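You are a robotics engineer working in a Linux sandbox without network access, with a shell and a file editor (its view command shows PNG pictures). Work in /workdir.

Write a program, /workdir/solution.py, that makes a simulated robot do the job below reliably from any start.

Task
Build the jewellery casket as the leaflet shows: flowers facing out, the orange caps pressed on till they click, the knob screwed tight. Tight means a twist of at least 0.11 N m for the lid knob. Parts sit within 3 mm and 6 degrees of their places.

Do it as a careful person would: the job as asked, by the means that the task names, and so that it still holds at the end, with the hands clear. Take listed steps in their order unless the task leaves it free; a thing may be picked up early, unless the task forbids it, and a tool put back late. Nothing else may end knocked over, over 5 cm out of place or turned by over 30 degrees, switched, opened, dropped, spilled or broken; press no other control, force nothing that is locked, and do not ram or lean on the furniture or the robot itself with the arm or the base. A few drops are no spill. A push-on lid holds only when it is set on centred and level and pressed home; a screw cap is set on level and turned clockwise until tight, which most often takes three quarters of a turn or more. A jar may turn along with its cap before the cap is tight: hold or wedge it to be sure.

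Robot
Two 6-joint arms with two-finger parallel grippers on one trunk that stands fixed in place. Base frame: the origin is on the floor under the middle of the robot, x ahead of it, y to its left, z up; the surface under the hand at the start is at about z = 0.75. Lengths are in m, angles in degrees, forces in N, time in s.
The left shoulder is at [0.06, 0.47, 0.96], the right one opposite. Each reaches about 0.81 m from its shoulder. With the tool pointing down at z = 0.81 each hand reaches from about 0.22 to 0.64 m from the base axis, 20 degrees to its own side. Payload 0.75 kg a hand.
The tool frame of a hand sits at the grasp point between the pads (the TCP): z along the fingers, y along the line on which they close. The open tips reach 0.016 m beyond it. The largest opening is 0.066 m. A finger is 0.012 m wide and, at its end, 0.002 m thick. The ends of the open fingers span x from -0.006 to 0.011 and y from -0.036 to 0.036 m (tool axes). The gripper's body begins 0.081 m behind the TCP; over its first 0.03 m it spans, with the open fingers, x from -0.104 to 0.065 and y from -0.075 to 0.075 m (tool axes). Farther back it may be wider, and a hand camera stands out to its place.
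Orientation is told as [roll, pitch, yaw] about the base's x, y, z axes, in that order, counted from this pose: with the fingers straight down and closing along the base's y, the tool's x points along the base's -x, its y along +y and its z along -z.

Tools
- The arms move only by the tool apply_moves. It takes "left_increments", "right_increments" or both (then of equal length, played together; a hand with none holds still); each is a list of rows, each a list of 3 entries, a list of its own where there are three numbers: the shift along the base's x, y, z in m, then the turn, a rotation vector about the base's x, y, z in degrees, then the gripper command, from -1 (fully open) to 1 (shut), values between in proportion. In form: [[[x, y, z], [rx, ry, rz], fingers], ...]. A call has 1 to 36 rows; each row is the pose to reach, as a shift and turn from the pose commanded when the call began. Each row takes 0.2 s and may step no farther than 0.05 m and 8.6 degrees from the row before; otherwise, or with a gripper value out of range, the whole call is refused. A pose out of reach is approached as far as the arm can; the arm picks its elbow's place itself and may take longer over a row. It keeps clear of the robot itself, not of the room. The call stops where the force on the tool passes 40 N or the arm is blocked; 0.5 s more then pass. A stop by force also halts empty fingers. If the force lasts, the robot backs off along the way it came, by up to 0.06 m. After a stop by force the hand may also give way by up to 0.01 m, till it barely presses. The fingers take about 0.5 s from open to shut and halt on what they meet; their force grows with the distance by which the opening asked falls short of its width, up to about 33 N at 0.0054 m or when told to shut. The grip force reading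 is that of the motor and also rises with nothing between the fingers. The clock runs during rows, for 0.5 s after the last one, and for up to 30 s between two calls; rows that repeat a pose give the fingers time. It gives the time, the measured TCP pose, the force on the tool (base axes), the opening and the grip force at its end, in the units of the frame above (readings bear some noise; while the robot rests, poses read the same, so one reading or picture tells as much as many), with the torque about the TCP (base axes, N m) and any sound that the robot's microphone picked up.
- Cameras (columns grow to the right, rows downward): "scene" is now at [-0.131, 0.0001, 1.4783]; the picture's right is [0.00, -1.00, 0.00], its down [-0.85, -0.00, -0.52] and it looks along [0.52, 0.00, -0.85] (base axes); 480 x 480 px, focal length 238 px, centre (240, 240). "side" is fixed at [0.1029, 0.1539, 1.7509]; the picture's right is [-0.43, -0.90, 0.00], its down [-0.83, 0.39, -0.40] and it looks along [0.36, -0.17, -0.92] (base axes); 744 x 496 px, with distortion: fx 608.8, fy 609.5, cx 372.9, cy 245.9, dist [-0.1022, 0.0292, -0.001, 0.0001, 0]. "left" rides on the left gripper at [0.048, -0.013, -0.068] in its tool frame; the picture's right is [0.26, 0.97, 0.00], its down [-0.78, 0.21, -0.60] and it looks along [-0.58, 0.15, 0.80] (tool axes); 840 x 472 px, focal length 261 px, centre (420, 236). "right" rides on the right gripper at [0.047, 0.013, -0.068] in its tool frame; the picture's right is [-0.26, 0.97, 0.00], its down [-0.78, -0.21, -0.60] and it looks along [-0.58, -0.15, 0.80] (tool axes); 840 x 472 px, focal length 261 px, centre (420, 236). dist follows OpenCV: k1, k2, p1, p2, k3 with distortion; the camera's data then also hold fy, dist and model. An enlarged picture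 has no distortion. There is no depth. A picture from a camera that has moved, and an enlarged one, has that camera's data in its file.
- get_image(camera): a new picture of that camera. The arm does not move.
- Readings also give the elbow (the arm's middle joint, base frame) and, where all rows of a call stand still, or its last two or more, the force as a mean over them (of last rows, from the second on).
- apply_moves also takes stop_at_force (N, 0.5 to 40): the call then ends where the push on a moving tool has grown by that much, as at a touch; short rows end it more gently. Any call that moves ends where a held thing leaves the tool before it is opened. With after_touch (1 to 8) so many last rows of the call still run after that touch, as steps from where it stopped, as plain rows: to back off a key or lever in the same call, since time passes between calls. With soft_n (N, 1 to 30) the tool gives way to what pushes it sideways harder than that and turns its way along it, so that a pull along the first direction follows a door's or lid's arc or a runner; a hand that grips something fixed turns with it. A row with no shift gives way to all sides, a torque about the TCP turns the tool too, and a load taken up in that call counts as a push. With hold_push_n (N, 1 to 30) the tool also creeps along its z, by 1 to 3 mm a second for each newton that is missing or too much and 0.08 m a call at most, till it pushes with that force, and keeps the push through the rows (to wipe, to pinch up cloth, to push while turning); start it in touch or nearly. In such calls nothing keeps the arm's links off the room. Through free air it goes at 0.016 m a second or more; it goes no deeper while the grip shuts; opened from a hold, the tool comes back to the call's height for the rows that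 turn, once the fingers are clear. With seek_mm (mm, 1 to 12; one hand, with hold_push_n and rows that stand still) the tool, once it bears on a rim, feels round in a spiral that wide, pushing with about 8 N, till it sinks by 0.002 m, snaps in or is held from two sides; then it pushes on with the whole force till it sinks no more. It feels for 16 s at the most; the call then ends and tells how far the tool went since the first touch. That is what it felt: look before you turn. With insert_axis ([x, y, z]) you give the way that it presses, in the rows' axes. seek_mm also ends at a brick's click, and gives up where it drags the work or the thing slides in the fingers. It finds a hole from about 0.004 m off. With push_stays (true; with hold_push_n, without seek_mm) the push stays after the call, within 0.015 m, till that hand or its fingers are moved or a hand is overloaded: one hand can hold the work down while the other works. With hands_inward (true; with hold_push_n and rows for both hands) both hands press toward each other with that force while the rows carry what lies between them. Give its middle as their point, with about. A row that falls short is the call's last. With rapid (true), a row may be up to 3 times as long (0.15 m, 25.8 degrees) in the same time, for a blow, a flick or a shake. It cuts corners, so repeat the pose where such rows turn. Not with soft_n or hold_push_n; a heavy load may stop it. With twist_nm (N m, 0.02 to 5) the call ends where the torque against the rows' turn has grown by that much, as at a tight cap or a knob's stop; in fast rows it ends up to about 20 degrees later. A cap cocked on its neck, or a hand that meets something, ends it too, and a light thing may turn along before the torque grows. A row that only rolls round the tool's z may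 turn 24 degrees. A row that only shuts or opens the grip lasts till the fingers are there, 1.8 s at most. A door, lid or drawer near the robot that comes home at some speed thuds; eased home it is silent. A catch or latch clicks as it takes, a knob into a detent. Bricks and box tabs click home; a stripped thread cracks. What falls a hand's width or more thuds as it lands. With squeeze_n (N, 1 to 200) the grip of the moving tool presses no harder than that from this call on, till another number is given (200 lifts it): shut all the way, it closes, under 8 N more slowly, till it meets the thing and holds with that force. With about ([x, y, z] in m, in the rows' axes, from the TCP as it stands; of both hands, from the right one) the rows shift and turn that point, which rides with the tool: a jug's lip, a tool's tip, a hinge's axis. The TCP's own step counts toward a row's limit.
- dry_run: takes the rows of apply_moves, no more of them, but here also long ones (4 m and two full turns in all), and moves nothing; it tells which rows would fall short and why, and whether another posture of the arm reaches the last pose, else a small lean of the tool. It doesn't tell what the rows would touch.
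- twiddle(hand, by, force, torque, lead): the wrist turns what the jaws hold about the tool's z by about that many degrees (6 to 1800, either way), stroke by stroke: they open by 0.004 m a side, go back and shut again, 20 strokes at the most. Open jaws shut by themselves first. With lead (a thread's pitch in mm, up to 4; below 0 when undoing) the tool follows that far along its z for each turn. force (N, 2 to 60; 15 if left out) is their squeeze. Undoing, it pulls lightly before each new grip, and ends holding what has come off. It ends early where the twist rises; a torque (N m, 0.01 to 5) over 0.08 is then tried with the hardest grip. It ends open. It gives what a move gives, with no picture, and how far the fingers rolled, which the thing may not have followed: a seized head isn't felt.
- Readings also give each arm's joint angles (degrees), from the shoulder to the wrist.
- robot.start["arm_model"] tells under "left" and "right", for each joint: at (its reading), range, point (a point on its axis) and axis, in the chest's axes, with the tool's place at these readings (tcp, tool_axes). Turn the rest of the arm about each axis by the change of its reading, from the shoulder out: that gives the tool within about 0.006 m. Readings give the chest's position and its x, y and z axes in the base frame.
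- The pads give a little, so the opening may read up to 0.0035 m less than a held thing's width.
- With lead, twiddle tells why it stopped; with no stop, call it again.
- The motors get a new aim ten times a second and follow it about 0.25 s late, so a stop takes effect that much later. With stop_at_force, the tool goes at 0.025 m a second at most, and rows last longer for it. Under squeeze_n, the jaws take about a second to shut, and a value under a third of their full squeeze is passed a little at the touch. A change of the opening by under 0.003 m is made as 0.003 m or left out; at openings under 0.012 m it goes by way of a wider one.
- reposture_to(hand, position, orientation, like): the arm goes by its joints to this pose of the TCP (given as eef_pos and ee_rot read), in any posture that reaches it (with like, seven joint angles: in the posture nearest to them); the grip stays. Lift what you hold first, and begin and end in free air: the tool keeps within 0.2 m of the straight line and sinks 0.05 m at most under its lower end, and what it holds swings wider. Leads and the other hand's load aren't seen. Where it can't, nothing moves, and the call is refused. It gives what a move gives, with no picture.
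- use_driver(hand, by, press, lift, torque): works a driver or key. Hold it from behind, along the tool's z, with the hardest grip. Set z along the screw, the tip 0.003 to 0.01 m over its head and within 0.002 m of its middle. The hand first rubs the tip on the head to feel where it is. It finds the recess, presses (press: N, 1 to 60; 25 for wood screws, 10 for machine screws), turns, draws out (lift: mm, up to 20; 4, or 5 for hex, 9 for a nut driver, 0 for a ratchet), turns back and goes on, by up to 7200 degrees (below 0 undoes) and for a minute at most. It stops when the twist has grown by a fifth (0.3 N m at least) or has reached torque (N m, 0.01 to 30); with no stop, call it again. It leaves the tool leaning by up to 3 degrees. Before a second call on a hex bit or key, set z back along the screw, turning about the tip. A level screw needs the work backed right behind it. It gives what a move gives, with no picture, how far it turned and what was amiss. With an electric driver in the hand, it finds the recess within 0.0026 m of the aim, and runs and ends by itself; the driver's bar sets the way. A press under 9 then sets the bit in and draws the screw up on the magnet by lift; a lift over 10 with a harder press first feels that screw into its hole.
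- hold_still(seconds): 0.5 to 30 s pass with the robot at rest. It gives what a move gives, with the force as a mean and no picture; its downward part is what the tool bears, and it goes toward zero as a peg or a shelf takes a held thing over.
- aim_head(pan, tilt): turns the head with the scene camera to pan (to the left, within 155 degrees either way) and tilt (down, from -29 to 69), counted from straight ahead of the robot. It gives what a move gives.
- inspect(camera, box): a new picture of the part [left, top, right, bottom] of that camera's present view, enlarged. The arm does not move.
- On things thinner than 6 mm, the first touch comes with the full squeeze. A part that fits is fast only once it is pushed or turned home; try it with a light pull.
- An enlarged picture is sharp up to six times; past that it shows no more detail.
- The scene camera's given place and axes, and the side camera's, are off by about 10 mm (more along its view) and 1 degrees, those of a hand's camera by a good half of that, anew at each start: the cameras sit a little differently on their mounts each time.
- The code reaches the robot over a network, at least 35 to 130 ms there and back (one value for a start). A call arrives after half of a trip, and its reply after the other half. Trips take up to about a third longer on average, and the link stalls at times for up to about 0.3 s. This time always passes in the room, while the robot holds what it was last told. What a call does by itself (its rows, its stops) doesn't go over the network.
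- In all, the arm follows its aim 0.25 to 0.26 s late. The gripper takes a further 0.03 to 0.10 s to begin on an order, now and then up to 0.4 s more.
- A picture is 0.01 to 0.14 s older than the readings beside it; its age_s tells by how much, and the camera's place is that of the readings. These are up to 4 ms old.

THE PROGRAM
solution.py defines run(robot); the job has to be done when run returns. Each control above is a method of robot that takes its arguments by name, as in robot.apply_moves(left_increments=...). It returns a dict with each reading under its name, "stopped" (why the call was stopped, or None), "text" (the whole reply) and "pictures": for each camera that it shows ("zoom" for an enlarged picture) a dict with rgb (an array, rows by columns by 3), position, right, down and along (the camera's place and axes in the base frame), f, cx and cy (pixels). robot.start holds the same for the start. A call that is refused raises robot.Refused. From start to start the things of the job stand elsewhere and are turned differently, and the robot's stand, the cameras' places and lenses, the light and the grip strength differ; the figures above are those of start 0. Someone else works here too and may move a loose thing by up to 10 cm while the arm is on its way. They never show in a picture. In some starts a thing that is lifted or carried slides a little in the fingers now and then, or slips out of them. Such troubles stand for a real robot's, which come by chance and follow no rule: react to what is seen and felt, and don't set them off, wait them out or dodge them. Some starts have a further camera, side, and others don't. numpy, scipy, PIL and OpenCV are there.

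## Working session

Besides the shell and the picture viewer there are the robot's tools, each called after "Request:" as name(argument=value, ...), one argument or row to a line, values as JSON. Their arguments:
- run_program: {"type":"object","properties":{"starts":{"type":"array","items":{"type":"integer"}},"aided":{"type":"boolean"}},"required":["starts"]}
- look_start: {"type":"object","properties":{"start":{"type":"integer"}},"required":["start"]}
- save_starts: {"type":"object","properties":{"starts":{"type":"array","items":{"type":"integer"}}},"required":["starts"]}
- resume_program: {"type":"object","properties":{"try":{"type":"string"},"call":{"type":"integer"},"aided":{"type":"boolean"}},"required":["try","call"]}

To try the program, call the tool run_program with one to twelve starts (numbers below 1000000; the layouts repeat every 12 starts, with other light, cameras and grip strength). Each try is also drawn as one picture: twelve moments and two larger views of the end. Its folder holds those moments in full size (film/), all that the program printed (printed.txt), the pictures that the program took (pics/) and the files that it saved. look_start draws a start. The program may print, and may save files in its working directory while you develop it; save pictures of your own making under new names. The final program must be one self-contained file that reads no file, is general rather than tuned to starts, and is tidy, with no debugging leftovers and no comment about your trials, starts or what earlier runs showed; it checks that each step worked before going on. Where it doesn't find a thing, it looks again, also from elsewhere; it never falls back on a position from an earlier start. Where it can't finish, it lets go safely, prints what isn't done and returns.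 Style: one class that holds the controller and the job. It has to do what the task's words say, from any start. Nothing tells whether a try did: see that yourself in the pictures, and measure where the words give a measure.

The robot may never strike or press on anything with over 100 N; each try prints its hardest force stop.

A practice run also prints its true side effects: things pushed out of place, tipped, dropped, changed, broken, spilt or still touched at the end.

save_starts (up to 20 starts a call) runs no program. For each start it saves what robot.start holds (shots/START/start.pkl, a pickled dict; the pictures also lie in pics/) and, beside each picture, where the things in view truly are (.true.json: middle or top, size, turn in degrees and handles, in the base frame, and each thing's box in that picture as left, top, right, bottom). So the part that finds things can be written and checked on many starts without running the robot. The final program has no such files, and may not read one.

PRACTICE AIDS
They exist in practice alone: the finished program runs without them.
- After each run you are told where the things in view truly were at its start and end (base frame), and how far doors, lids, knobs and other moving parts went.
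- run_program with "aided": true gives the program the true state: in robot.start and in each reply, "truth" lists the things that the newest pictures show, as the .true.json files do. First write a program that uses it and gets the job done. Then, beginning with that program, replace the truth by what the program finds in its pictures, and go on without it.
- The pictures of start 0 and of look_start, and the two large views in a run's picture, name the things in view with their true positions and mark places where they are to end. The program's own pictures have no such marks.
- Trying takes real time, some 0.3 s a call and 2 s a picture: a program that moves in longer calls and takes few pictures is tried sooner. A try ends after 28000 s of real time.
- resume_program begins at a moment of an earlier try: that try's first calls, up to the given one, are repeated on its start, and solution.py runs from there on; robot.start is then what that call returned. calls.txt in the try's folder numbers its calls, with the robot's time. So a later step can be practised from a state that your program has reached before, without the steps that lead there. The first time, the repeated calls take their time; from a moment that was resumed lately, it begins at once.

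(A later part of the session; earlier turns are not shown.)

```bash
cd /workdir/dev; sed -n 341,680p src/d_job.py
```

```text
        """Turns the lid's pose by half a turn if the pink petals are on its other side."""
        petals = np.array([(-11 + x, y + side, 5) for x in (-5, 0, 5) for y in (-36, 44) for side in (-2, 2)])
        pink = [(sample(view, carry(inv(view.T) @ thing.T, petals * [s, s, 1])) @ [1, -2, 1]).mean() for s in (1, -1)]
        if pink[1] > pink[0]:
            thing.T = thing.T @ pose(turn=180 * Z)

    def face_panel(self, view, thing):
        """Turns a panel's pose by half a turn if its flowers are seen to be on its other side."""
        kind, T = thing.kind, inv(view.T) @ thing.T
        points = carry(T, list(product((0,), np.linspace(-0.8, 0.8, 15) * kind.half, np.linspace(0.2, 0.8, 5) * kind.height)))
        uv = project(view, points)
        _, which, face, _ = cast(view, moved(kind.solids, T) + moved(self.scenery(thing), inv(view.T)) + view.hand, uv)
        shown = (which == 0) & (face < 3) & (face != 1) & ((uv > 0) & (uv < view.size)).all(1)
        paint, wood = (tinted(sample(view, points)[None], tint)[0][shown].sum() for tint in (kind.tint, WOOD_TINT))
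        if (wood > 10 + 4 * paint) if T[:3, 0] @ T[:3, 3] > 0 else (paint > 10 + wood / 2):
            thing.T = thing.T @ pose(turn=180 * Z)

    def orient(self, view, thing):
        """Finds how a cap or the knob lies from an enlarged view. Tells whether it is there; it is sure if one of its ends was seen."""
        kind, middle, camera = thing.kind, self.middle(thing), inv(view.T)
        others = moved(self.scenery(thing), camera) + view.hand
        toward = unit(view.T[:3, 3] - middle)
        around = [along((0, 0, 0), toward) @ pose(turn=Z * yaw) @ pose(turn=Y * tilt)
                  for tilt, step in ((0, 360), (25, 60), (50, 36), (75, 30)) for yaw in range(0, 360, step)]
        fits = []
        for axis in [thing.T[:3, 2] * np.sign(thing.T[:3, 2] @ toward)] + [T[:3, 2] for T in around]:
            T = along(middle, axis) @ pose(-Z * kind.height / 2)
            cov = spread((2, 2, 1), (9, 9, 0.1) if fits else (2, 2, 0.1), inv(T) @ pose(middle))
            fits.append(self.fit(view, kind.solids, camera @ T, cov, others, tries=1 if fits else 2, enough=0.75, spacing=4))
            if fits[0].share > 0.75:
                break
        best = max(fits, key=lambda found: found.share)
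        if best.share < 0.5:
            return False
        ring = np.array([(np.cos(a), np.sin(a), 0) for a in np.arange(24) * np.pi / 12])
        inner, outer = (np.median(sample(view, carry(best.T, ring * r + Z * kind.height)).max(1)) for r in (0.6 * kind.bore, 0.8 * kind.rim))
        T = view.T @ best.T
        thing.sure = T[:3, 2] @ toward > 0.45
        axis = T[:3, 2] * (-1 if (inner < 0.75 * outer if thing.sure else T[:3, 2] @ thing.T[:3, 2] < 0) else 1)
        thing.T = along(carry(T, Z * kind.height / 2), Z if axis[2] > 0.985 else axis) @ pose(-Z * kind.height / 2)
        return True

    def locate(self, arm, thing):
        """Looks for a loose thing from the hand, near where it is believed to be."""
        view, kind = self.look(arm, thing), thing.kind
        if kind.style == 'barrel':
            near = sorted(self.sight(view, kind, thing), key=lambda T: np.linalg.norm(T[:2, 3] - self.middle(thing)[:2]))
            if near:
                thing.T = pose((near[0][:3, 3] - self.middle(thing)) * [1, 1, 0]) @ thing.T
            found = near and self.orient(self.enlarge(view, self.middle(thing), 1.3 * kind.width), thing)
        elif kind.style == 'lid':
            found = self.measure(view, thing, spread((4, 4, 3), (4, 4, 2)))
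            self.face_lid(view, thing)
        else:
            found = self.measure(view, thing, spread((2, 3, 0.3), (0.1, 1, 1.5)) if thing.sure else spread(4, 4, pose(Z * kind.height / 2)))
        if not found:
            self.lose(thing)

    # Moving

    def play(self, arm, path, opening=None, push=None, free=True, **options):
        """Leads the joints along a path, allowing for their sag and friction; push adds to the angles asked for."""
        arm.opening = arm.opening if opening is None else min(opening, OPEN)
        at, side, run, aims = self.joints(arm), np.zeros(6, int), np.zeros(6), []
        for k, q in enumerate(path):
            way = np.sign(q - at).astype(int)
            goes = (np.abs(q - at) > 0.03 + 0.15 * FRICTION) | ((way == side) & (way != 0))
            run = np.where(goes, np.abs(q - at) + run * (way == side), run)
            at, side = np.where(goes, q, at), np.where(goes, way, side)
            bent = sag(at)
            asked = at - self.belief[arm.slots] - bent + (FRICTION + 0.47 * np.abs(bent)) * side + arm.trim[side, range(6)]
            aims += between(aims[-1] if aims else arm.aim, arm.shoulder @ chain(asked + (0 if push is None else push[k]))[6], 48, 8.4)
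        for first in range(0, len(aims), 36):
            rows = [[((T[:3, 3] - arm.aim[:3, 3]) / 1000).tolist(), twist(T @ inv(arm.aim))[3:].tolist(), 1 - 2 * arm.opening / OPEN]
                    for T in aims[first:first + 36]]
            reply = self.read(self.robot.apply_moves(**{arm.name + '_increments': rows}, **options))
            arm.aim = aims[first + len(rows) - 1]
            if reply['stopped']:
                self.restart(arm, chain(arm.q)[6])
                self.check_grip(arm)
                return reply
        if free:
            arm.trim[side, range(6)] += 0.15 * np.clip(at - self.joints(arm), -0.5, 0.5) * (run > 0.1)
        return reply

    def restart(self, arm, T):
        """Sends the arm to a pose from its shoulder, as it reads, so that it is known what the arm was last asked for."""
        arm.aim = arm.shoulder @ T
        turn = Rotation.from_matrix((arm.aim @ DOWN)[:3, :3]).as_euler('xyz', degrees=True)
        self.read(self.robot.reposture_to(hand=arm.name, position=(arm.aim[:3, 3] / 1000).tolist(), orientation=turn.tolist()))

    def angles(self, arm, T):
        return solve(inv(self.base(arm)) @ T)[0]

    def strain(self, arm, tools):
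        return strain(inv(self.base(arm)) @ tools, self.belief[arm.slots])

    def move(self, arm, T, speed=12, hold=1, **more):
        """Moves the tool straight to T, by about speed mm a row."""
        start = self.tool(arm)
        count = steps(start, T, speed, 3.5)
        shares = list(ease(np.arange(1, count + 1) / count)) + [1] * hold
        return self.play(arm, [self.angles(arm, blend(start, T, s)) for s in shares], **more)

    def settle(self, arm, T, within=1.0, tries=3, **more):
        """Moves the tool to T and corrects until the readings put the fingertips within so many mm of it."""
        for _ in range(tries):
            self.move(arm, T, **more)
            tips = [(x, 0, 16) for x in (-40, 40)]
            if np.abs((carry(self.tool(arm), tips) - carry(T, tips)) * [1, 1, 0.6]).max() < within:
                break

    def bulk(self, arm, opening):
        balls = hand_balls(opening, arm.mount[:3, 3])
        return np.vstack([balls, carry_balls(arm.load.T, arm.load.kind.balls)]) if arm.load else balls

    def travel(self, arm, goal, opening=None):
        """Swings the arm to the joint angles goal, raising its shoulder on the way as far as is needed to keep clear."""
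        start, base = self.joints(arm), self.base(arm)
        balls, solids = self.bulk(arm, max(arm.gap, opening or 0)), self.scenery() + SURROUNDINGS
        t = np.linspace(0, 1, 41)
        best = None
        for lift in (0, 4, 8, 13, 19, 26):
            path = start + np.outer(ease(t * 1.4 - 0.2) if lift else t, goal - start)
            path[:, 1] -= lift * ease(t * 4) * ease(4 - t * 4)
            poses = [base @ chain(q)[6] for q in path]
            room = np.array([clearance(carry_balls(T, balls), solids) for T in poses])
            spare = (room - np.minimum(np.minimum(room[0] + 100 * t, room[-1] + 100 * (1 - t)) - 3, 25)).min()
            if best is None or spare > best[0]:
                best = spare, path, poses
            if spare > 0:
                break
        _, path, poses = best
        strides = np.abs([twist(inv(a) @ b) for a, b in zip(poses, poses[1:])]).reshape(-1, 2, 3)
        clock = np.r_[0, np.maximum((np.linalg.norm(strides, axis=2) / [28, 6]).max(1), np.abs(np.diff(path, axis=0)).max(1) / 9).cumsum()]
        count = int(np.ceil(clock[-1])) + 3
        pace = np.minimum(np.minimum(np.arange(1, count + 1) / 2, np.arange(count, 0, -1) / 3.5), 1).cumsum()
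        rows = np.array([np.interp(pace / pace[-1] * clock[-1], clock, column) for column in path.T]).T
        if self.play(arm, [*rows, goal], opening)['stopped']:
            raise Setback(f'the {arm.name} arm is blocked')

    def park(self, arm):
        rest = np.array([25 * arm.side, -35, 125, 0, 85, 0])
        if arm.aim is None:
            self.restart(arm, chain(rest)[6])
        elif np.abs(self.joints(arm) - rest).max() > 8:
            self.travel(arm, rest)

    def visit(self, arm, T, opening=None):
        """Brings the tool to T from wherever it is, with the other arm out of the way."""
        self.park(self.arms[arm.side > 0])
        self.travel(arm, self.angles(arm, T), opening)

    def grip(self, arm, opening):
        arm.opening = min(opening, OPEN)
        self.read(self.robot.apply_moves(**{arm.name + '_increments': [[[0, 0, 0], [0, 0, 0], 1 - 2 * arm.opening / OPEN]] * 2}))

    def easiest(self, arm, tools, costs, balls, room, but=None):
        """The index of the tool pose that suits the arm best and leaves so much room round the balls, or None."""
        costs, solids = costs + self.strain(arm, tools), self.scenery(but) + SURROUNDINGS
        return next((k for k in np.argsort(costs) if np.isfinite(costs[k]) and clearance(carry_balls(tools[k], balls), solids) > room), None)

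    def watch(self, arm, point, distance, way=Z):
        """Brings the hand to where its camera sees the point, if possible along the way or against it. Tells whether it could."""
        tools = np.array([pinch(point, 0, yaw, lean) @ pose((-15, 0, 16 - distance)) for yaw in range(0, 360, 20) for lean in range(-30, 61, 10)])
        k = self.easiest(arm, tools, 12 * (1 - np.abs(unit(point - (tools @ arm.mount)[:, :3, 3]) @ way)), self.bulk(arm, OPEN), 18)
        if k is not None:
            self.visit(arm, tools[k], OPEN)
        return k is not None

    # Planning

    def grip_costs(self, arm, kind):
        """What speaks against each grip of a part, the more if the hand's camera cannot see a plate's near end or would touch it."""
        if kind.style != 'plate':
            return kind.costs
        view = Bag(f=261, c=np.array([420, 236]), up=Z)
        ends = [carry(inv(G @ arm.mount), [(0, np.sign(G[1, 0]) * kind.half, z) for z in (0, kind.height)]) for G in kind.grips]
        uv = project(view, np.vstack(ends))
        hidden = (uv[:, 1] < 12) | (cast(view, moved(finger_solids(5), inv(arm.mount)), uv + [0, 10])[1] >= 0)
        camera = hand_balls(OPEN, arm.mount[:3, 3])[:1]
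        touching = [clearance(carry_balls(G, camera), kind.solids) < 2 for G in kind.grips]
        return np.where(touching, np.inf, kind.costs + hidden.reshape(-1, 2) @ [2.5, 0.7])

    def spots(self, thing):
        """Poses on the board in which the thing could be set down to be taken up anew."""
        kind, solids = thing.kind, self.scenery(thing)[1:]
        tilts = [(0, 0, 0), *kind.tilts] if kind.style == 'barrel' or self.place(thing)[2, 2] < 0.9 else [(0, 0, 0)]
        turned = [grounded(kind, pose(turn=Z * yaw) @ pose(turn=tilt) @ pose(-Z * kind.height / 2)) for tilt in tilts for yaw in range(0, 360, 30)]
        poses = [pose((x, y, 0)) @ T for x in (-165, -135, -105) for y in range(-270, 151, 35) for T in turned]
        return [T for T in poses if carry(T, kind.corners)[:, 0].min() > -195 and clearance(carry_balls(T, kind.balls), solids) > 14]

    def stances(self, kind, poses, rises):
        """All ways in which an arm can hold a part at the poses and so much higher, as far as its reach and the table allow."""
        big = hand_balls(OPEN, self.arms[0].mount[:3, 3])
        big = big[big[:, 3] > 14]
        upward = np.einsum('pi,gij->pgj', poses[:, 2], kind.grips)
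        askew = np.r_[0.75 if kind.style == 'plate' else 0.3, [0.2] * (len(poses) - 1)]
        at, grip = np.nonzero((upward[..., 2] < -0.45) & (np.abs(upward[..., 1]) < askew[:, None]))
        clear = (upward[at, grip, :3] @ big[:, :3].T + upward[at, grip, 3:] - big[:, 3]).min(1) > TABLE
        at, grip = at[clear], grip[clear]
        tools = poses[at] @ kind.grips[grip]
        raised = tools + np.outer(rises[at], pose(Z) - np.eye(4)).reshape(-1, 4, 4)
        cost = np.array([self.strain(arm, tools) + self.strain(arm, raised) + self.grip_costs(arm, kind)[grip]
                         for arm in self.arms]) / 2
        arm, k = np.nonzero(np.isfinite(cost))
        return Bag(arm=arm, at=at[k], tool=tools[k], cost=cost[arm, k], hold=2 * kind.classes[grip[k]] + arm)

    def plan(self, thing, seat, spots=()):
        """The next leg on a thing's best way to its seat, if need be over spots where it is put down and taken anew.

        A plate may be let go a little above its seat, to slide the rest of the way.
        """
        kind = thing.kind
        turns = (0, 180) if kind.style == 'plate' and not kind.painted else (0,)
        goals = [(seat @ pose(turn=Z * turn), drop) for turn in turns for drop in ((0, 5, 10) if kind.style == 'plate' else (0,))]
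        poses = np.array([thing.T] + [lifted(self.target(kind, S), drop) for S, drop in goals] + list(spots))
        tolls = np.r_[np.inf, [drop / 3 for _, drop in goals], [3] * len(spots)]
        is_goal = (np.arange(len(poses)) > 0) & (np.arange(len(poses)) <= len(goals))
        ways = self.stances(kind, poses, np.where(is_goal & (kind.style == 'plate'), 65, 30))
        solids = moved(BOARD[:1] + SURROUNDINGS[:1], pose(-4 * Z)) + self.scenery(thing)[1:] + SURROUNDINGS[1:]
        balls = [{size: hand_balls(size + 14, arm.mount[:3, 3]) for size in (kind.width, kind.height)} for arm in self.arms]
        checked = set()
        while True:
            value = np.where(is_goal, 0, np.inf)
            for _ in range(4 if len(spots) else 1):
                arrive = ways.cost + (value + tolls)[ways.at]
                leave = ways.cost + least(ways.hold, arrive, 2 * len(kind.grips))[ways.hold]
                value = np.where(is_goal, 0, least(ways.at, leave, len(poses)))
            if not np.isfinite(value[0]):
                return None
            route, here = [], 0
            while not is_goal[here] and len(route) < 8:
                route.append(np.where(ways.at == here, leave, np.inf).argmin())
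                route.append(np.where(ways.hold == ways.hold[route[-1]], arrive, np.inf).argmin())
                here = ways.at[route[-1]]
            if checked.issuperset(route):
                grip, stop = inv(thing.T) @ ways.tool[route[0]], ways.at[route[1]]
                S, drop = goals[stop - 1] if is_goal[stop] else (None, 0)
                to = ways.tool[route[1]] @ inv(grip)
                return Bag(thing=thing, arm=self.arms[ways.arm[route[0]]], grip=grip, to=to, drop=drop, cost=value[0],
                           girth=girth(kind, grip), seat=None if S is None else S @ inv(poses[stop]) @ to)
            for k in set(route) - checked:
                size = girth(kind, inv(poses[ways.at[k]]) @ ways.tool[k])
                room = clearance(carry_balls(ways.tool[k], balls[ways.arm[k]][size]), solids)
                ways.cost[k] += np.inf if room < 1.5 else (max(6 - room, 0) / 3) ** 2
                checked.add(k)

    def best_leg(self, kind, seat):
        legs = [leg for leg in (self.plan(thing, seat) for thing in self.loose(kind)) if leg]
        if min([leg.cost for leg in legs], default=np.inf) > 5:
            legs = [leg for leg in (self.plan(thing, seat, self.spots(thing)) for thing in self.loose(kind)) if leg]
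        return min(legs, key=lambda leg: leg.cost, default=None)

    # Handling

    @staticmethod
    def holds(arm, size):
        return max(size - 5.5, 1.5) < arm.gap < size + 3

    def over(self, thing, T):
        """The tool's pose T raised until the fingers are well above the thing."""
        top = carry(self.place(thing), thing.kind.corners)[:, 2].max()
        return lifted(T, max(45, top + 27 - carry(T, (3, 0, 16.5))[2]))

    def raise_load(self, arm):
        """Lifts the held thing straight up, out of the frame if it is in it."""
        corners = carry(self.place(arm.load), arm.load.kind.corners)
        inside = (np.abs(corners.mean(0)[:2]) < [65, 90]).all()
        self.move(arm, lifted(self.tool(arm), max(28, inside * (RIM + 20 - corners[:, 2].min()))), speed=7, free=False)
        self.check_grip(arm)

    def pick(self, leg):
        """Takes a thing up, unless it turns out to lie otherwise than the leg was planned for. Tells whether it did."""
        arm, thing, kind, planned = leg.arm, leg.thing, leg.thing.kind, leg.thing.T
        standing = kind.style == 'plate' and thing.sure

        def shift():
            return self.middle(thing) - carry(planned, Z * kind.height / 2)

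        def grip():
            return (pose(shift()) @ planned if kind.style == 'barrel' else thing.T) @ leg.grip

        self.visit(arm, self.over(thing, grip()), OPEN)
        self.locate(arm, thing)
        if kind.style == 'barrel' and not thing.sure:
            if self.watch(arm, self.middle(thing), 70, thing.T[:3, 2]):
                self.locate(arm, thing)
            return False
        if np.linalg.norm(shift()) > 8 or (planned * thing.T).sum(0)[2 if kind.style == 'barrel' else 0:3].min() < 0.99:
            return False
        self.move(arm, lifted(grip(), 24), opening=leg.girth + 24)
        if not self.measure(self.look(arm, thing), thing, spread((1, 1, 0.6), (0.2, 0.5, 0.5) if standing or kind.style == 'barrel' else 1)):
            self.lose(thing)
        self.move(arm, lifted(grip(), 8), opening=leg.girth + 14)
        self.settle(arm, grip(), speed=4)
        self.grip(arm, SHUT)
        arm.load, arm.leg, thing.T = thing, leg, inv(self.tool(arm)) @ thing.T
        self.check_grip(arm)
        tool = self.tool(arm)
        view = self.look(arm)
        thing.T = inv(self.tool(arm)) @ tool @ thing.T
        self.measure(view, thing, spread((1.5, 0.7, 0.3), (0.15, 3, 1.5)) if standing else spread(1, 2))
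        leg.held = thing.T
        self.raise_load(arm)
        return True

    def release(self, arm, seat=None):
        thing = arm.load
        T = self.place(thing)
        thing.T, thing.seat, thing.sure, thing.arm, arm.load = T if seat is None else inv(self.frame()) @ T, seat, seat is None, arm, None
        self.grip(arm, arm.leg.girth + 14)
        self.move(arm, self.over(thing, self.tool(arm)), speed=10)

    def check_grip(self, arm):
        """Raises a setback if the load is gone; one that slips out right over its seat may have fallen into it."""
        thing = arm.load
        if thing is None or self.holds(arm, arm.leg.girth):
            return
        seat = arm.leg.seat
        if seat is not None and np.linalg.norm((self.place(thing) - self.frame() @ seat)[:2, 3]) < 6:
            self.release(arm, seat)
            raise Setback(f'the {thing.kind.name} has slipped')
        self.release(arm)
        self.lose(thing)

    def see_load(self, arm, close=False):
        """Looks how the held thing lies in the fingers and, if close, where its seat is. Tells whether the thing was seen."""
        view, thing = self.look(arm, close=close), arm.load
        self.check_grip(arm)
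        if close and thing.kind.host:
            self.measure(view, self.host(thing.kind), spread((0.5, 0.7, 0.2), (0.2, 1, 0.3)))
        if thing.kind.style == 'barrel':
            view = self.enlarge(view, carry(self.place(thing), Z * thing.kind.height / 2), 1.2 * thing.kind.width)
        slides = ((1, 0.4, 1), (2.5, 2.5, 1.5)), ((4, 1, 4), (6, 12, 5)), ((7, 1, 7), (6, 30, 5))
        return any(self.measure(view, thing, spread(shift, turn, inv(thing.T) @ PADS)) for shift, turn in slides)

    def check_load(self, arm):
        name = arm.load.kind.name
        if not self.see_load(arm, True):
```

```bash
cd /workdir/dev; sed -n 681,1001p src/d_job.py; cat dbg.py
```

```text
            raise Setback(f'the {name} is not seen in the hand')
        slide = twist(inv(PADS) @ arm.load.T @ inv(arm.leg.held) @ PADS)
        if np.linalg.norm(slide[:3]) > 8 or np.linalg.norm(slide[3:]) > 15:
            raise Setback(f'the {name} has slid too far in the fingers')

    def steer(self, arm, T, **more):
        """Moves the held thing to T."""
        return self.move(arm, T @ inv(arm.load.T), **more)

    def sway(self, arm, T, step, force):
        """Aims the held thing at T and works the step's point to and fro along its ways, about its pivot if it has one."""
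        q = self.angles(arm, T @ inv(arm.load.T))
        poses, local = chain(q), inv(self.base(arm)) @ T
        lever = levers(poses, carry(local, step.point)) - (0 if step.pivot is None else levers(poses, carry(local, step.pivot)))
        phase, path = np.arange(1, 10) * np.pi / 3, np.tile(q, (11, 1))
        for way, swings in zip(step.ways, (np.sin(phase), np.cos(phase))):
            torque = lever @ local[:3, :3] @ way
            give = torque / STIFFNESS * [1, 0, 0, 1, 1, 1]
            stroke = 0.4 + force * (0.3 + np.radians(torque / STIFFNESS @ torque))
            path[:9] += np.outer(swings * np.minimum(np.linspace(3, 0.4, 9), 1), give * stroke / np.radians(give @ torque))
        self.play(arm, path, free=False)

    def lower(self, arm, T, step, stride=2.0, patience=3):
        """Lowers the held thing to T, watching the step's point, in strides too short to press hard. Tells whether it got there."""
        stalls = 0
        for _ in range(40):
            left = carry(self.place(arm.load), step.point)[2] - carry(T, step.point)[2]
            self.check_grip(arm)
            if left < 0.7 or stalls > patience:
                return left < 0.7
            aim = lifted(T, max(left - (2.0 if stalls else stride), -0.3))
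            if stalls:
                self.sway(arm, aim, step, 1.1 * stalls)
            else:
                self.steer(arm, aim, speed=3, free=False)
            gained = left - carry(self.place(arm.load), step.point)[2] + carry(T, step.point)[2]
            stalls = 0 if gained > 0.4 * min(left, 2.0 if stalls else stride) else stalls + 1
        return False

    def line_up(self, arm, T, points, height, within):
        """Brings the held thing down to so high over T, with the points on it within so much (its x and y) of their places."""
        for k in range(5):
            miss = (carry(self.place(arm.load), points) - carry(T, points)) @ T[:3, :3]
            over = miss[:, 2].min()
            if (np.abs(miss[:, :2]) < np.add(within, 0.1 * k)).all() and over < height + 2.2:
                return
            self.steer(arm, lifted(T, height + max(over - height - 3, 0) / 2), speed=4)

    def enter(self, arm, seat, mouth, within, *steps):
        """Leads the held thing into an opening that it meets at the pose mouth, and on by the steps; all count from the seat."""
        kind, points = arm.load.kind, [step.point for step in steps]
        for attempt in range(6):
            self.steer(arm, lifted(self.target(kind, seat) @ mouth, 7), speed=5)
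            self.check_load(arm)
            T = self.target(kind, seat) @ pose(self.rng.normal(0, 0.1 * attempt, 3) * [1, 1, 0])
            self.line_up(arm, T @ mouth, points, 2, within)
            if all(self.lower(arm, T @ step.T, step) for step in steps):
                self.check_load(arm)
                if (carry(self.place(arm.load), points) - carry(T @ steps[-1].T, points))[:, 2].max() < 2:
                    return
            self.steer(arm, lifted(self.place(arm.load), 12), speed=5, free=False)
        raise Setback(f'the {kind.name} does not go in')

    def set_down(self, arm, T):
        """Puts the held thing down on the board."""
        thing = arm.load
        self.visit(arm, lifted(T, 30) @ inv(thing.T))
        self.see_load(arm)
        self.steer(arm, lifted(T, 7), speed=8)
        self.steer(arm, lifted(T, 3))
        self.lower(arm, lifted(T, -2), stage(np.eye(4)), patience=0)
        self.release(arm)
        if thing.kind.style == 'barrel':
            middle, axis = self.middle(thing), thing.T[:3, 2]
            thing.T = grounded(thing.kind, along(middle, Z if axis[2] > 0.9 else unit(axis * [1, 1, 0])) @ pose(-Z * thing.kind.height / 2))
        else:
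            thing.T, thing.sure = pose((thing.T - T)[:3, 3] * [1, 1, 0]) @ T, T[2, 2] > 0.9

    def withdraw(self, arm):
        """Takes a hand straight up from its work, and puts down what it holds."""
        self.check_grip(arm)
        if arm.load is None:
            if arm.aim is not None and self.tool(arm)[2, 3] < 130:
                self.move(arm, lifted(self.tool(arm), 45))
            return
        self.raise_load(arm)
        spots, arm.leg.seat = np.array(self.spots(arm.load)), None
        k = self.easiest(arm, spots @ inv(arm.load.T), 5.0 * (spots[:, 2, 2] < 0.999), hand_balls(arm.leg.girth + 14, arm.mount[:3, 3]), -2)
        if k is None:
            raise Unfinished(f'there is no place to put the {arm.load.kind.name} down')
        self.set_down(arm, spots[k])

    # Fitting

    def slide_in(self, arm, seat):
        """Slides the held plate into its seat, one lower corner ahead of the other."""
        kind, drop = arm.load.kind, arm.leg.drop
        end = np.sign(inv(arm.load.T)[1, 0])
        first, second = Y * end * kind.half, -Y * end * kind.half

        def at(height, slant=0, inward=0):
            return pose((0, -end * inward, height - FLOOR)) @ about(first, -X * end * np.degrees(slant / kind.half / 2))

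        def sink(height, stride):
            if not self.lower(arm, self.target(kind, seat) @ at(height), stage(np.eye(4), ways=(X, Y)), stride):
                raise Setback(f'the {kind.name} is stuck')

        self.visit(arm, self.target(kind, seat) @ at(RIM + 22, 5, 1.2) @ inv(arm.load.T))
        self.check_load(arm)
        if kind.painted:
            self.enter(arm, seat, at(RIM, 5, 1.2), (0.3, 0.6), stage(at(RIM - 3, 5, 1.2), first), stage(at(RIM - 8, 5, -0.8), second, pivot=first))
        else:
            self.enter(arm, seat, at(RIM, 3, 1.5), (0.8, 0.8), stage(at(RIM - 2, 3, 1.5), first, (Y,)), stage(at(RIM - 6, 3, -0.5), second, (Y,)))
        if kind.name == 'long divider':
            sink(RAIL + 12, 7)
            first, second = first * 0.87, second * 0.87
            self.enter(arm, seat, at(RAIL, 2.5), (0.3, 1), stage(at(RAIL - 2.5, 2.5), first), stage(at(FLOOR + 1), second, pivot=first))
        elif kind.name == 'short divider':
            self.line_up(arm, self.target(kind, seat) @ at(SHELF), [np.zeros(3)], 2, 0.4)
            sink(SHELF - 4, 2)
            sink(CROSS + 10, 5)
            self.enter(arm, seat, at(CROSS), (0.35, 0.35), stage(at(CROSS - 5), ways=(X, Y)))
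        sink(FLOOR + drop + 7, 6)
        self.lower(arm, self.target(kind, seat) @ at(FLOOR + drop), stage(np.eye(4)), 3, 1)

    def press(self, arm, point, forces):
        """Presses the point of the tool straight down with one force after the other until a snap is heard, and eases off."""
        start, last = self.tool(arm), 0
        for force in (*forces, -4):
            if force > 0 and 'snap' in self.heard:
                continue
            q = self.angles(arm, lifted(start, min(carry(self.tool(arm), point)[2] - carry(start, point)[2], 0)))
            give = levers(chain(q), carry(chain(q)[6], point)) @ -Z / STIFFNESS
            stopped = self.play(arm, [q] * 4, push=np.outer(np.interp(range(4), (-1, 2), (last, force)), give), free=False)['stopped']
            last = force
            if stopped:
                break

    def tamp(self, arm, thing):
        """Presses on the middle of a thing's top with the tips of the shut fingers."""
        kind, top = thing.kind, carry(self.place(thing), Z * thing.kind.height)
        ways = list(product(range(0, 360, 15), range(-45, 46, 5)))
        tips = np.array([(3.2 - 4.9 * np.sign(lean), 0, 16.5) for _, lean in ways])
        tools = np.array([pinch(top, 0, *way) @ pose((3.2, 0, 16.5) - tip) for way, tip in zip(ways, tips)])
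        k = self.easiest(arm, tools, np.array([(lean / 30) ** 2 for _, lean in ways]), hand_balls(SHUT, arm.mount[:3, 3]), 1.5, thing)
        if k is not None:
            self.visit(arm, lifted(tools[k], 25), SHUT)
            self.look(arm, thing, close=True)
            self.settle(arm, lifted(tools[k], 3), speed=6)
            self.move(arm, lifted(tools[k], -1), speed=2, free=False)
            self.press(arm, tips[k], range(8, 35, 4) if kind.name == 'cap' else (3, 6))
            self.move(arm, lifted(tools[k], 45), speed=8, opening=OPEN / 2)

    def set_on(self, arm, seat):
        """Sets the held cap or knob on its pin."""
        thing, kind = arm.load, arm.load.kind
        self.visit(arm, lifted(self.target(kind, seat), kind.pin + 18) @ inv(thing.T))
        self.check_load(arm)
        for attempt in range(7):
            self.steer(arm, lifted(self.target(kind, seat), kind.pin + 6), speed=5)
            self.check_load(arm)
            T = self.target(kind, seat) @ pose(turn=Z * 135 * attempt) @ pose(X * 0.9 * (attempt > 1)) @ pose(turn=-Z * 135 * attempt)
            self.line_up(arm, lifted(T, kind.pin), [np.zeros(3)], 1.5, 0.7)
            for height in (kind.pin - 0.5, kind.pin - 2.5, 3):
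                self.steer(arm, lifted(T, height), speed=2.5, free=False)
            for force in (0.4, 0.7, 0):
                self.check_grip(arm)
                miss = self.place(thing)[:3, 3] - T[:3, 3]
                if np.hypot(*miss[:2]) < 3 and miss[2] < 5.8:
                    return
                if force:
                    self.sway(arm, lifted(T, 3.5), stage(T, ways=(X, Y)), force)
        raise Setback(f'the {kind.name} does not go on')

    def press_on(self, arm, seat):
        """Sets the held cap on its peg and presses until it clicks."""
        self.set_on(arm, seat)
        self.press(arm, arm.load.T[:3, 3], range(8, 35, 4))

    def lay_in(self, arm, seat):
        """Lays the held lid between the panels."""
        kind = arm.load.kind
        self.visit(arm, lifted(self.target(kind, seat), 45) @ inv(arm.load.T))
        self.check_load(arm)
        corners = [(x, y, 0) for x in (-40, 40) for y in (-65, 65)]
        self.enter(arm, seat, pose(Z * (RIM - SHELF)), 0.6, *[stage(pose(Z * 2), point, (X, Y)) for point in [np.zeros(3)] + corners])
        self.lower(arm, self.target(kind, seat), stage(np.eye(4)), patience=0)

    def sweeps(self, arm, knob, grip):
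        """How far the arm can turn the knob clockwise, for each start round its axis from the grip on."""
        tools = self.place(knob) @ np.array([pose(turn=-Z * angle) @ grip for angle in range(0, 360, 15)])
        balls, solids = hand_balls(knob.kind.width + 22, arm.mount[:3, 3]), self.scenery(knob) + SURROUNDINGS
        able = [cost < 7 and clearance(carry_balls(T, balls), solids) > 2 for T, cost in zip(tools, self.strain(arm, tools))]
        return [15 * max(np.argmin([*np.roll(able, -k)[:17], False]) - 1, 0) for k in range(len(tools))]

    def turn(self, arm, T, grip, start, end, **options):
        """Turns the hand clockwise about the z of T from one angle to another. Gives the angle reached and the twist against it."""
        tools = np.array([T @ pose(turn=-Z * angle) @ grip for angle in np.linspace(start, end, int(abs(end - start) / 8.01) + 2)])
        reply = self.play(arm, self.angles(arm, tools[[*range(1, len(tools)), -1]]), free=False, **options)
        tool = self.tool(arm)
        if reply['stopped']:
            return end - twist(tool @ inv(tools[-1]))[5], 0.11
        return end, reply[arm.name + '_moment'] @ tool[:3, 2] / tool[2, 2]

    def tighten(self, knob):
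        """Turns the knob stroke by stroke, in small steps once it resists, until it bears a twist well over that asked for.

        Should the fingers slip short of that twist, a lower one that lasts will do.
        """
        kind, wide, twists = knob.kind, knob.kind.width + 22, [0] * 6
        ways = [(sweep - 1.25 * abs(lean), arm, pinch(Z * kind.height / 2, 3, -15 * k, lean), sweep) for arm in self.arms
                for lean in range(-40, 41, 5) for k, sweep in enumerate(self.sweeps(arm, knob, pinch(Z * kind.height / 2, 3, 0, lean)))]
        _, arm, grip, sweep = max(ways, key=lambda way: way[0])
        self.visit(arm, lifted(self.place(knob) @ grip, 30), wide)
        for _ in range(2200 // max(sweep, 45)):
            view = self.look(arm, knob, close=True)
            if not any(self.measure(view, knob, spread(shift, 0.3)) for shift in (1, 4)):
                self.lose(knob)
            knob.T = pose(knob.T[:3, 3] - knob.seat[:3, 3]) @ knob.seat
            T, angle, tight = self.place(knob), 0, False
            self.settle(arm, T @ grip, 1.6, speed=6)
            self.grip(arm, SHUT)
            while angle < sweep and not tight and self.holds(arm, kind.width):
                step, options = (2.5, {}) if max(twists[-4:]) > 0.1 else (48, {'twist_nm': 0.1})
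                angle, felt = self.turn(arm, lifted(T, -2.5), grip, angle, min(angle + step, sweep), **options)
                twists.append(felt)
                tight = felt > TIGHT or min(twists[-6:]) > 0.16
            self.grip(arm, wide)
            if tight:
                self.move(arm, lifted(self.tool(arm), 45), speed=10)
                return arm
            self.turn(arm, T, grip, angle, 0)
        raise Unfinished('the knob does not get tight')

    def misfit(self, view, thing):
        """How far a thing is seen to be from its seat, as a twist, or None if it is not seen there."""
        thing.T = thing.seat.copy()
        if not any(self.measure(view, thing, spread(*size)) for size in (((0.7, 1, 2), (1, 1.5, 0.4)), ((2, 2, 8), (4, 4, 2)))):
            return None
        miss = twist(inv(thing.seat) @ thing.T)
        thing.T = lifted(thing.T, max(-miss[2], 0))
        return np.abs(twist(inv(thing.seat) @ thing.T))

    def secure(self, thing):
        """Sees that a thing that was let go in its seat is home, and turns or presses it home where that is needed."""
        kind = thing.kind
        arm = self.tighten(thing) if kind.name == 'knob' else thing.arm
        for attempt in range(4):
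            miss = self.misfit(self.look(arm, thing, close=True), thing)
            centred = miss is not None and miss[:2].max() < 2.5
            thing.sure = centred and miss[2] < 3 and miss[3:].max() < 4.5 and (kind.name != 'cap' or 'snap' in self.heard)
            if thing.sure or attempt == 3:
                break
            if attempt and centred and kind.name not in ('lid', 'knob'):
                self.tamp(arm, thing)
            else:
                self.watch(arm, carry(self.place(thing), Z * kind.height), 80 + 25 * attempt)
        if thing.sure:
            return
        if kind.name == 'knob':
            raise Unfinished('the knob is tight, but it or the lid is not seen to be in its place')
        if miss is None:
            self.lose(thing)
        thing.T, thing.seat = self.place(thing), None
        raise Setback(f'the {kind.name} is not home')

    # The job

    def fit_part(self, kind):
        """Brings a part of a kind to that free seat which is hardest to get to."""
        if not self.loose(kind):
            self.search(kind)
        legs = [(self.best_leg(kind, seat), seat) for seat in self.free_seats(kind)]
        leg, seat = max(legs, key=lambda pair: pair[0].cost if pair[0] else -1)
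        for _ in range(12):
            if leg is None:
                break
            if self.pick(leg):
                if leg.seat is None:
                    self.set_down(leg.arm, leg.to)
                else:
                    self.heard = ''
                    {'cap': self.press_on, 'lid': self.lay_in, 'knob': self.set_on}.get(kind.name, self.slide_in)(leg.arm, leg.seat)
                    return self.release(leg.arm, leg.seat)
            leg = self.best_leg(kind, seat)
        raise Setback(f'a {kind.name} cannot be taken to its seat')

    def open_steps(self):
        """The kinds of parts that are not yet all home, in the leaflet's order."""
        return [kind for kind in KINDS.values() if sum(t.kind is kind and t.seat is not None and t.sure for t in self.things) < len(kind.seats)]

    def build(self):
        """Takes the leaflet's steps in their order; after a setback it clears the hands, looks round and goes on."""
        for _ in range(14):
            try:
                for arm in self.arms:
                    self.withdraw(arm)
                self.survey()
                while self.open_steps():
                    fresh = next((thing for thing in self.things if thing.seat is not None and not thing.sure), None)
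                    if fresh:
                        self.secure(fresh)
                    else:
                        self.fit_part(self.open_steps()[0])
                return
            except (Setback, self.robot.Refused) as setback:
                trouble = str(setback)
        raise Unfinished(trouble)

    def work(self):
        try:
            self.build()
        except Unfinished as trouble:
            print(f'Stopped because {trouble}. Not done:', ', '.join(kind.name for kind in self.open_steps()))
        for step, arm in product((self.withdraw, self.park), self.arms):
            with suppress(Setback, Unfinished, self.robot.Refused):
                step(arm)


def run(robot):
    CasketBuilder(robot).work()
"""Development harness: logs everything the builder does."""
import sys, os, pickle, time, traceback, copy, shutil
import casket
from casket import *
np.set_printoptions(precision=2, suppress=True, linewidth=220)

def strip(reply, pics=False):
    return {k: v for k, v in reply.items() if pics or k not in ('pictures', 'arm_model')}

class Proxy:
    def __init__(self, robot, log, first=0):
        self._r, self.start, self.Refused, self.n, self.log = robot, robot.start, robot.Refused, first, log
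        self.setbacks = 0; self.clock = 0; self.truth = robot.start.get('truth'); self.last = None; self.calls = open('calls.pkl', 'ab')
    def __getattr__(self, name):
        def call(**kw):
            t0 = time.time()
            try: r = getattr(self._r, name)(**kw)
            except self.Refused as e:
                self.log('REFUSED', name, e); raise
            self.n += 1; self.last = r; r['wall'] = (t0, time.time(), time.process_time())
            self.clock = r.get('clock', self.clock)
            if r.get('truth'): self.truth = r['truth']
            pickle.dump((self.n, name, kw, strip(r)), self.calls); self.calls.flush()
            if r.get('stopped'): self.log('STOPPED', name, r['stopped'])
            if r.get('heard'): self.log('SOUND', r['heard'])
            return r
        return call

def draw(v, found, path, title='', image=None):
    im = (np.clip((v.image if image is None else image) / 255, 0, 1) ** 0.8 * 255).astype(np.uint8).copy()
    m = found.marks
    if len(m.points):
        uv = project(v, m.points) + (m.normals * m.shift[:, None] if hasattr(m, 'shift') else 0)
        for i, p in enumerate(uv):
            cv2.circle(im, tuple(np.round(p * 16).astype(int)), 14, (0, 255, 0) if hasattr(m, 'trust') and m.trust[i] > .2 else (255, 0, 255), -1, cv2.LINE_AA, 4)
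    cv2.putText(im, title, (4, 14), cv2.FONT_HERSHEY_SIMPLEX, 0.45, (255, 255, 0), 1, cv2.LINE_AA)
    if path: cv2.imwrite(path, im[..., ::-1], [cv2.IMWRITE_JPEG_QUALITY, 90])
    return im

def state(b):
    return {k: v for k, v in vars(b).items() if k not in ('robot', 'file', 'depth', 'patience') and not callable(v)}

def patch(b):
    if not hasattr(b, 'heard'):
        b.heard = ''
        for a in b.arms: a.trim[:] = 0
    if not hasattr(b, 'astray'):
        b.astray, b.decoys = False, []
        for a in b.arms: a.leg = None

def relink(b):
    for t in b.things: t.kind = KINDS.get(t.kind.name, t.kind)

def fmt(x):
    if isinstance(x, np.ndarray): return 'T' + str(twist(x)) if x.shape == (4, 4) else str(x) if x.size < 10 else f'<{x.shape}>'
    if isinstance(x, Bag):
        if hasattr(x, 'kind'): return x.kind.name
        if hasattr(x, 'name'): return x.name
        if hasattr(x, 'image'): return 'view'
        return '{' + ' '.join(f'{k}={fmt(v)}' for k, v in vars(x).items()) + '}'
    if isinstance(x, (list, tuple)): return '[' + ','.join(fmt(v) for v in x) + ']' if len(x) < 7 else f'<{len(x)}>'
    if isinstance(x, (float, np.floating)): return f'{x:.2f}'
    if callable(x): return 'fn'
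    return str(x)

class Debug(CasketBuilder):
    depth, patience = 0, 3
    def __init__(self, robot, resume=None):
        self.file = open('log.txt', 'a')
        for d in ('fits', 'looks', 'cp'): os.makedirs(d, exist_ok=True)
        shutil.copy(casket.__file__, 'casket_used.py')
        if resume:
            self.robot = Proxy(robot, self.log, resume[1])
            vars(self).update(pickle.load(open(f'/workdir/runs/{resume[0]}/cp/{resume[1]}.pkl', 'rb'))); relink(self); patch(self)
        else:
            super().__init__(Proxy(robot, self.log))
    def log(self, *a):
        print(f'{self.robot.n:4d} {self.robot.clock:6.1f}', ' ' * self.depth, *[fmt(x) for x in a], file=self.file, flush=True)
    def checkpoint(self):
        pickle.dump(state(self), open(f'cp/{self.robot.n}.pkl', 'wb')); self.log('CHECKPOINT', self.robot.n)
    def picture(self, camera, region=None):
        v = super().picture(camera, region); self.nfit = 0
        pickle.dump(dict(state=state(self), camera=camera, region=region, reply=self.robot.last, truth=self.robot.truth), open(f'looks/{self.robot.n}.pkl', 'wb'))
        return v
    def fit(self, view, solids, T, cov, others, *a, **k):
        t0 = time.process_time()
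        f = super().fit(view, solids, T, cov, others, *a, **k)
        view.nfit = self.nfit = getattr(self, 'nfit', 0) + 1
        txt = f'share {f.share:.2f} n {f.count} d {twist(inv(T) @ f.T)} sd {np.sqrt(np.diag(f.cov))}'
        draw(view, f, f'fits/{self.robot.n}_{view.nfit}.jpg', f'{self.robot.n}_{view.nfit} ' + txt)
        self.log(f'fit{view.nfit}', txt)
        return f
    def look(self, arm, *a, **k):
        v = super().look(arm, *a, **k)
        self.log('look', arm.name, v.located, 'site', self.belief[:4], 'frame', self.belief[4:7], 'off', self.belief[arm.slots])
        return v
    def play(self, arm, path, *a, **k):
        q0 = self.joints(arm)
        r = super().play(arm, path, *a, **k)
        want, now = self.base(arm) @ chain(path[-1])[6], self.tool(arm)
        H = arm.load.T if arm.load else np.eye(4)
        self.log(f'play {len(path)}', 'at', (now @ H)[:3, 3], 'miss', (now @ H)[:3, 3] - (want @ H)[:3, 3], twist(now @ inv(want))[3:], 'dq', self.joints(arm) - path[-1],
                 'F', np.array(r[arm.name + '_ft_force']).round(0), f'gap {arm.gap:.1f}')
        return r
    def truths(self):
        site = inv(pose(self.belief[:3], self.belief[3] * Z))
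        return [(t['name'], carry(site, np.array(t['centre']) * 1000), t.get('yaw'), t.get('tilt')) for t in self.robot.truth or []]

def traced(name, before=None):
    def wrap(self, *a, **k):
        if before: before(self)
        self.log('>', name, *a, *[f'{n}={fmt(v)}' for n, v in k.items()]); self.depth += 1
        try: r = getattr(CasketBuilder, name)(self, *a, **k)
        except (Setback, Unfinished) as e:
            if not hasattr(e, 'told'):
                e.told = True; self.log('SETBACK', type(e).__name__, str(e)); self.robot.setbacks += 1
                if self.robot.setbacks > self.patience: self.checkpoint(); raise RuntimeError('too many setbacks')
            raise
        finally: self.depth -= 1
        if r is not None and not isinstance(r, dict): self.log('<', name, r)
        return r
    setattr(Debug, name, wrap)

QUIET = 'sweeps read base joints tool frame place solids resting scenery as_view picture fit look play move angles bulk grip_costs spots holds register steer park strain stances loose free_seats host target check_grip plan measure restart visit grip travel easiest over open_steps middle ground holds enlarge sight gather face_lid face_panel best_leg steer'.split()
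SAVE = 'fit_part pick slide_in set_down press_on lay_in set_on tighten survey secure'.split()
for name, f in list(vars(CasketBuilder).items()):
    if callable(f) and not name.startswith('_') and name not in QUIET and not isinstance(f, staticmethod):
        traced(name, (lambda s: s.checkpoint()) if name in SAVE else None)

def main(robot, job, resume=None, patience=3):
    b = Debug(robot, resume); b.patience = patience
    try: job(b)
    except Exception:
        b.log(traceback.format_exc()); print(traceback.format_exc()[-120:])
    b.checkpoint()
```

```bash
cd /workdir/dev; cat t32.py; cat off.py; cat t17.py | head -60; cat raw.py; nproc; free -g
```

```text
from t17 import *
ims=[]
for r,ns in (('011_start9',(21,22,27,28,34,35,36,48,49,50)),('020_start14',(629,670,674,679,692,696,701,711,720)),('011_start2',pics('011_start2'))):
  for n in ns:
    if n not in pics(r): continue
    b,d=load(r,n)
    if d['region'] is None or d['camera']=='scene': continue
    b,arm,v=view_at(r,n); v.gain=1; v.hand=moved(finger_solids(arm.gap),inv(arm.mount)); b.things=[t for t in b.things if t.kind.style!='barrel']
    for kind in (KINDS['cap'],KINDS['knob']):
        P=b.sight(v,kind)
        if not P: continue
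        th=Bag(kind=kind,T=P[0],seat=None,sure=False); b.things.append(th); t0=time.time(); ok=b.orient(v,th)
        f=b.fit(v,kind.solids,inv(v.T)@th.T,spread(.1,.1),v.hand,tries=1,spacing=4)
        print(r,n,kind.name,ok,th.sure,th.T[:3,2],b.middle(th).round(),round(f.share,2),round(time.time()-t0,1)); ims.append(draw(v,f,None)[60:420,240:600])
sheet(ims[:18],6,.7)
"""Offline helpers: rebuild the builder at a logged picture."""
import sys,glob,pickle
from dbg import *
class Fake:
    class Refused(Exception): pass
    def __init__(s,d): s.d=d; s.n=0; s.clock=0; s.truth=d['truth']
    def get_image(s,**k): return s.d['reply']
    inspect=get_image
    def hold_still(s,**k): return None
def rundir(r): return glob.glob(f'/workdir/runs/{r}*')[0]
def pics(r): return sorted(int(os.path.basename(f)[:-4]) for f in glob.glob(rundir(r)+'/looks/*.pkl'))
def load(r,n,cls=CasketBuilder):
    d=pickle.load(open(f'{rundir(r)}/looks/{n}.pkl','rb'))
    b=cls.__new__(cls); vars(b).update(d['state']); b.robot=Fake(d); relink(b); b.read=lambda r: r
    return b,d
def armof(b,d): return {a.name:a for a in b.arms}.get(d['camera'])
def sheet(ims,cols=2,sc=1):
    ims=[cv2.resize(i,None,fx=sc,fy=sc,interpolation=cv2.INTER_CUBIC if sc>1 else cv2.INTER_AREA) for i in ims]
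    h=max(i.shape[0] for i in ims);w=max(i.shape[1] for i in ims)
    W=np.zeros((h*((len(ims)+cols-1)//cols),w*cols,3),np.uint8)
    for k,i in enumerate(ims): W[k//cols*h:k//cols*h+i.shape[0],k%cols*w:k%cols*w+i.shape[1]]=i
    cv2.imwrite('/tmp/s.png',W[...,::-1])
import json
def layout(n):
    """true things of a layout in board axes"""
    tr={}
    for f in glob.glob(f'/workdir/shots/{n%12}/pics/*.true.json'):
        for x in json.load(open(f))['things']: tr[(x['name'],tuple(x['centre']))]=x
    t=list(tr.values()); F=[np.array(x['centre']) for x in t if x['name']=='casket frame'][0]*1e3; F[2]=758
    return F,[(x['name'],np.array(x['centre'])*1e3-F,x['yaw']+90,x['tilt']) for x in t]
from off import *
def view_at(run,n):
    b,d=load(run,n); arm=armof(b,d); v=b.as_view(list(d['reply']['pictures'].values())[0]); v.T=b.tool(arm)@arm.mount; v.up=inv(v.T)[:3,2]
    return b,arm,v
if __name__=='__main__':
  ims=[]
  for run,ns in (('011_start2',pics('011_start2')),('013',(695,698,705,710))):
    for n in ns:
        b,d=load(run,n)
        if d['camera']=='scene': continue
        b,arm,v=view_at(run,n); P=patches(tinted(v.image,(57,13,.3)),2)
        if not P: continue
        h=max(P,key=cv2.contourArea); x,y,w,hh=cv2.boundingRect(h)
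        if w<45 or not .6<w/hh<1.6 or cv2.contourArea(h)<.7*w*hh: continue
        s=int(max(w,hh)*.7); cx,cy=x+w//2,y+hh//2
        im=cv2.resize(cv2.getRectSubPix(v.image.astype(np.uint8),(2*s,2*s),(cx,cy)),(380,380),interpolation=cv2.INTER_CUBIC)
        cv2.putText(im,f'{run} {n} w{w}',(4,14),0,.5,(255,0,0)); ims.append(im)
  sheet(ims[:12],4,1); print(len(ims))
import sys,glob,cv2,pickle,numpy as np
from casket import Bag
# raw.py run:n,run:n cols scale [crop]
ims=[]
for it in sys.argv[1].split(','):
    r,n=it.split(':'); d=pickle.load(open(glob.glob(f'/workdir/runs/{r}*')[0]+f'/looks/{n}.pkl','rb'))
    ims.append(list(d['reply']['pictures'].values())[0]['rgb'][...,::-1])
cols=int(sys.argv[2]); sc=float(sys.argv[3])
if len(sys.argv)>4:
    l,t,r,b=map(int,sys.argv[4].split(',')); ims=[i[t:b,l:r] for i in ims]
ims=[cv2.resize(i,None,fx=sc,fy=sc,interpolation=cv2.INTER_CUBIC if sc>1 else cv2.INTER_AREA) for i in ims]
h=max(i.shape[0] for i in ims);w=max(i.shape[1] for i in ims)
W=np.zeros((h*((len(ims)+cols-1)//cols),w*cols,3),np.uint8)
for k,i in enumerate(ims): W[k//cols*h:k//cols*h+i.shape[0],k%cols*w:k%cols*w+i.shape[1]]=i
cv2.imwrite('/tmp/s.png',W)
2
               total        used        free      shared  buff/cache   available
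Mem:               3           0           3           0           0           3
Swap:              0           0           0
```

```bash
cd /workdir/dev; time python3 t32.py
```

```text
011_start9 22 cap False False [0. 0. 1.] [-119. -402.    0.] 0.07 2.5
011_start9 28 cap True True [-0.48 -0.14 -0.87] [-121. -401.   -1.] 0.19 2.5
011_start9 35 cap False False [0. 0. 1.] [-139.  303.    8.] 0.03 0.8
011_start9 35 knob False False [0. 0. 1.] [-101.  305.   10.] 0.08 1.1
011_start9 36 cap False False [0. 0. 1.] [-139.  303.    8.] 0.0 2.5
011_start9 49 cap False False [0. 0. 1.] [-133.  305.    8.] 0.01 0.9
011_start9 50 cap False False [0. 0. 1.] [-133.  305.    8.] 0.04 2.3
020_start14 629 knob False False [0. 0. 1.] [ 160. -351.    2.] 0.04 2.0
020_start14 670 knob True True [-0.8   0.6   0.08] [ 156. -347.    3.] 0.51 2.2
020_start14 674 knob False False [0. 0. 1.] [ 159. -349.    2.] 0.14 2.0
020_start14 679 knob False False [0. 0. 1.] [ 159. -341.    2.] 0.02 1.7
020_start14 692 knob True True [-0.05  0.07 -1.  ] [ 154. -347.    2.] 0.3 1.9
020_start14 696 knob True True [ 0.5  -0.49  0.71] [ 154. -345.    2.] 0.63 1.2
020_start14 701 knob True True [ 0.82 -0.24  0.52] [ 153. -344.    2.] 0.54 1.4
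020_start14 711 knob True True [ 0.02 -0.06 -1.  ] [ 153. -346.    4.] 0.57 1.2
020_start14 720 knob True True [-0.79  0.59  0.16] [ 154. -347.    3.] 0.51 2.0
011_start2 21 knob True True [-0.4   0.15  0.91] [ 153. -345.    2.] 0.5 2.8
011_start2 28 cap False False [0. 0. 1.] [-129.  227.    8.] 0.0 0.8
011_start2 28 knob False False [0. 0. 1.] [-124.  182.   10.] 0.05 1.1
011_start2 29 cap False False [0. 0. 1.] [-129.  227.    8.] 0.07 1.7
011_start2 35 cap False False [0. 0. 1.] [-132.  287.    8.] 0.07 0.7
011_start2 35 knob False False [0. 0. 1.] [-126.  182.   10.] 0.03 1.2
011_start2 36 cap False False [0. 0. 1.] [-131.  226.    8.] 0.07 1.9
011_start2 42 cap False False [0. 0. 1.] [-128.  197.    8.] 0.04 0.7
011_start2 42 knob False False [0. 0. 1.] [-123.  261.   10.] 0.05 1.3
011_start2 43 cap False False [0. 0. 1.] [-128.  196.    8.] 0.02 1.7
011_start2 50 cap True True [0. 0. 1.] [ -99. -155.    8.] 0.98 0.1
011_start2 56 cap True True [0. 0. 1.] [ -99. -154.    8.] 0.98 0.1
real	0m43.465s
user	0m46.342s
sys	0m1.873s
```

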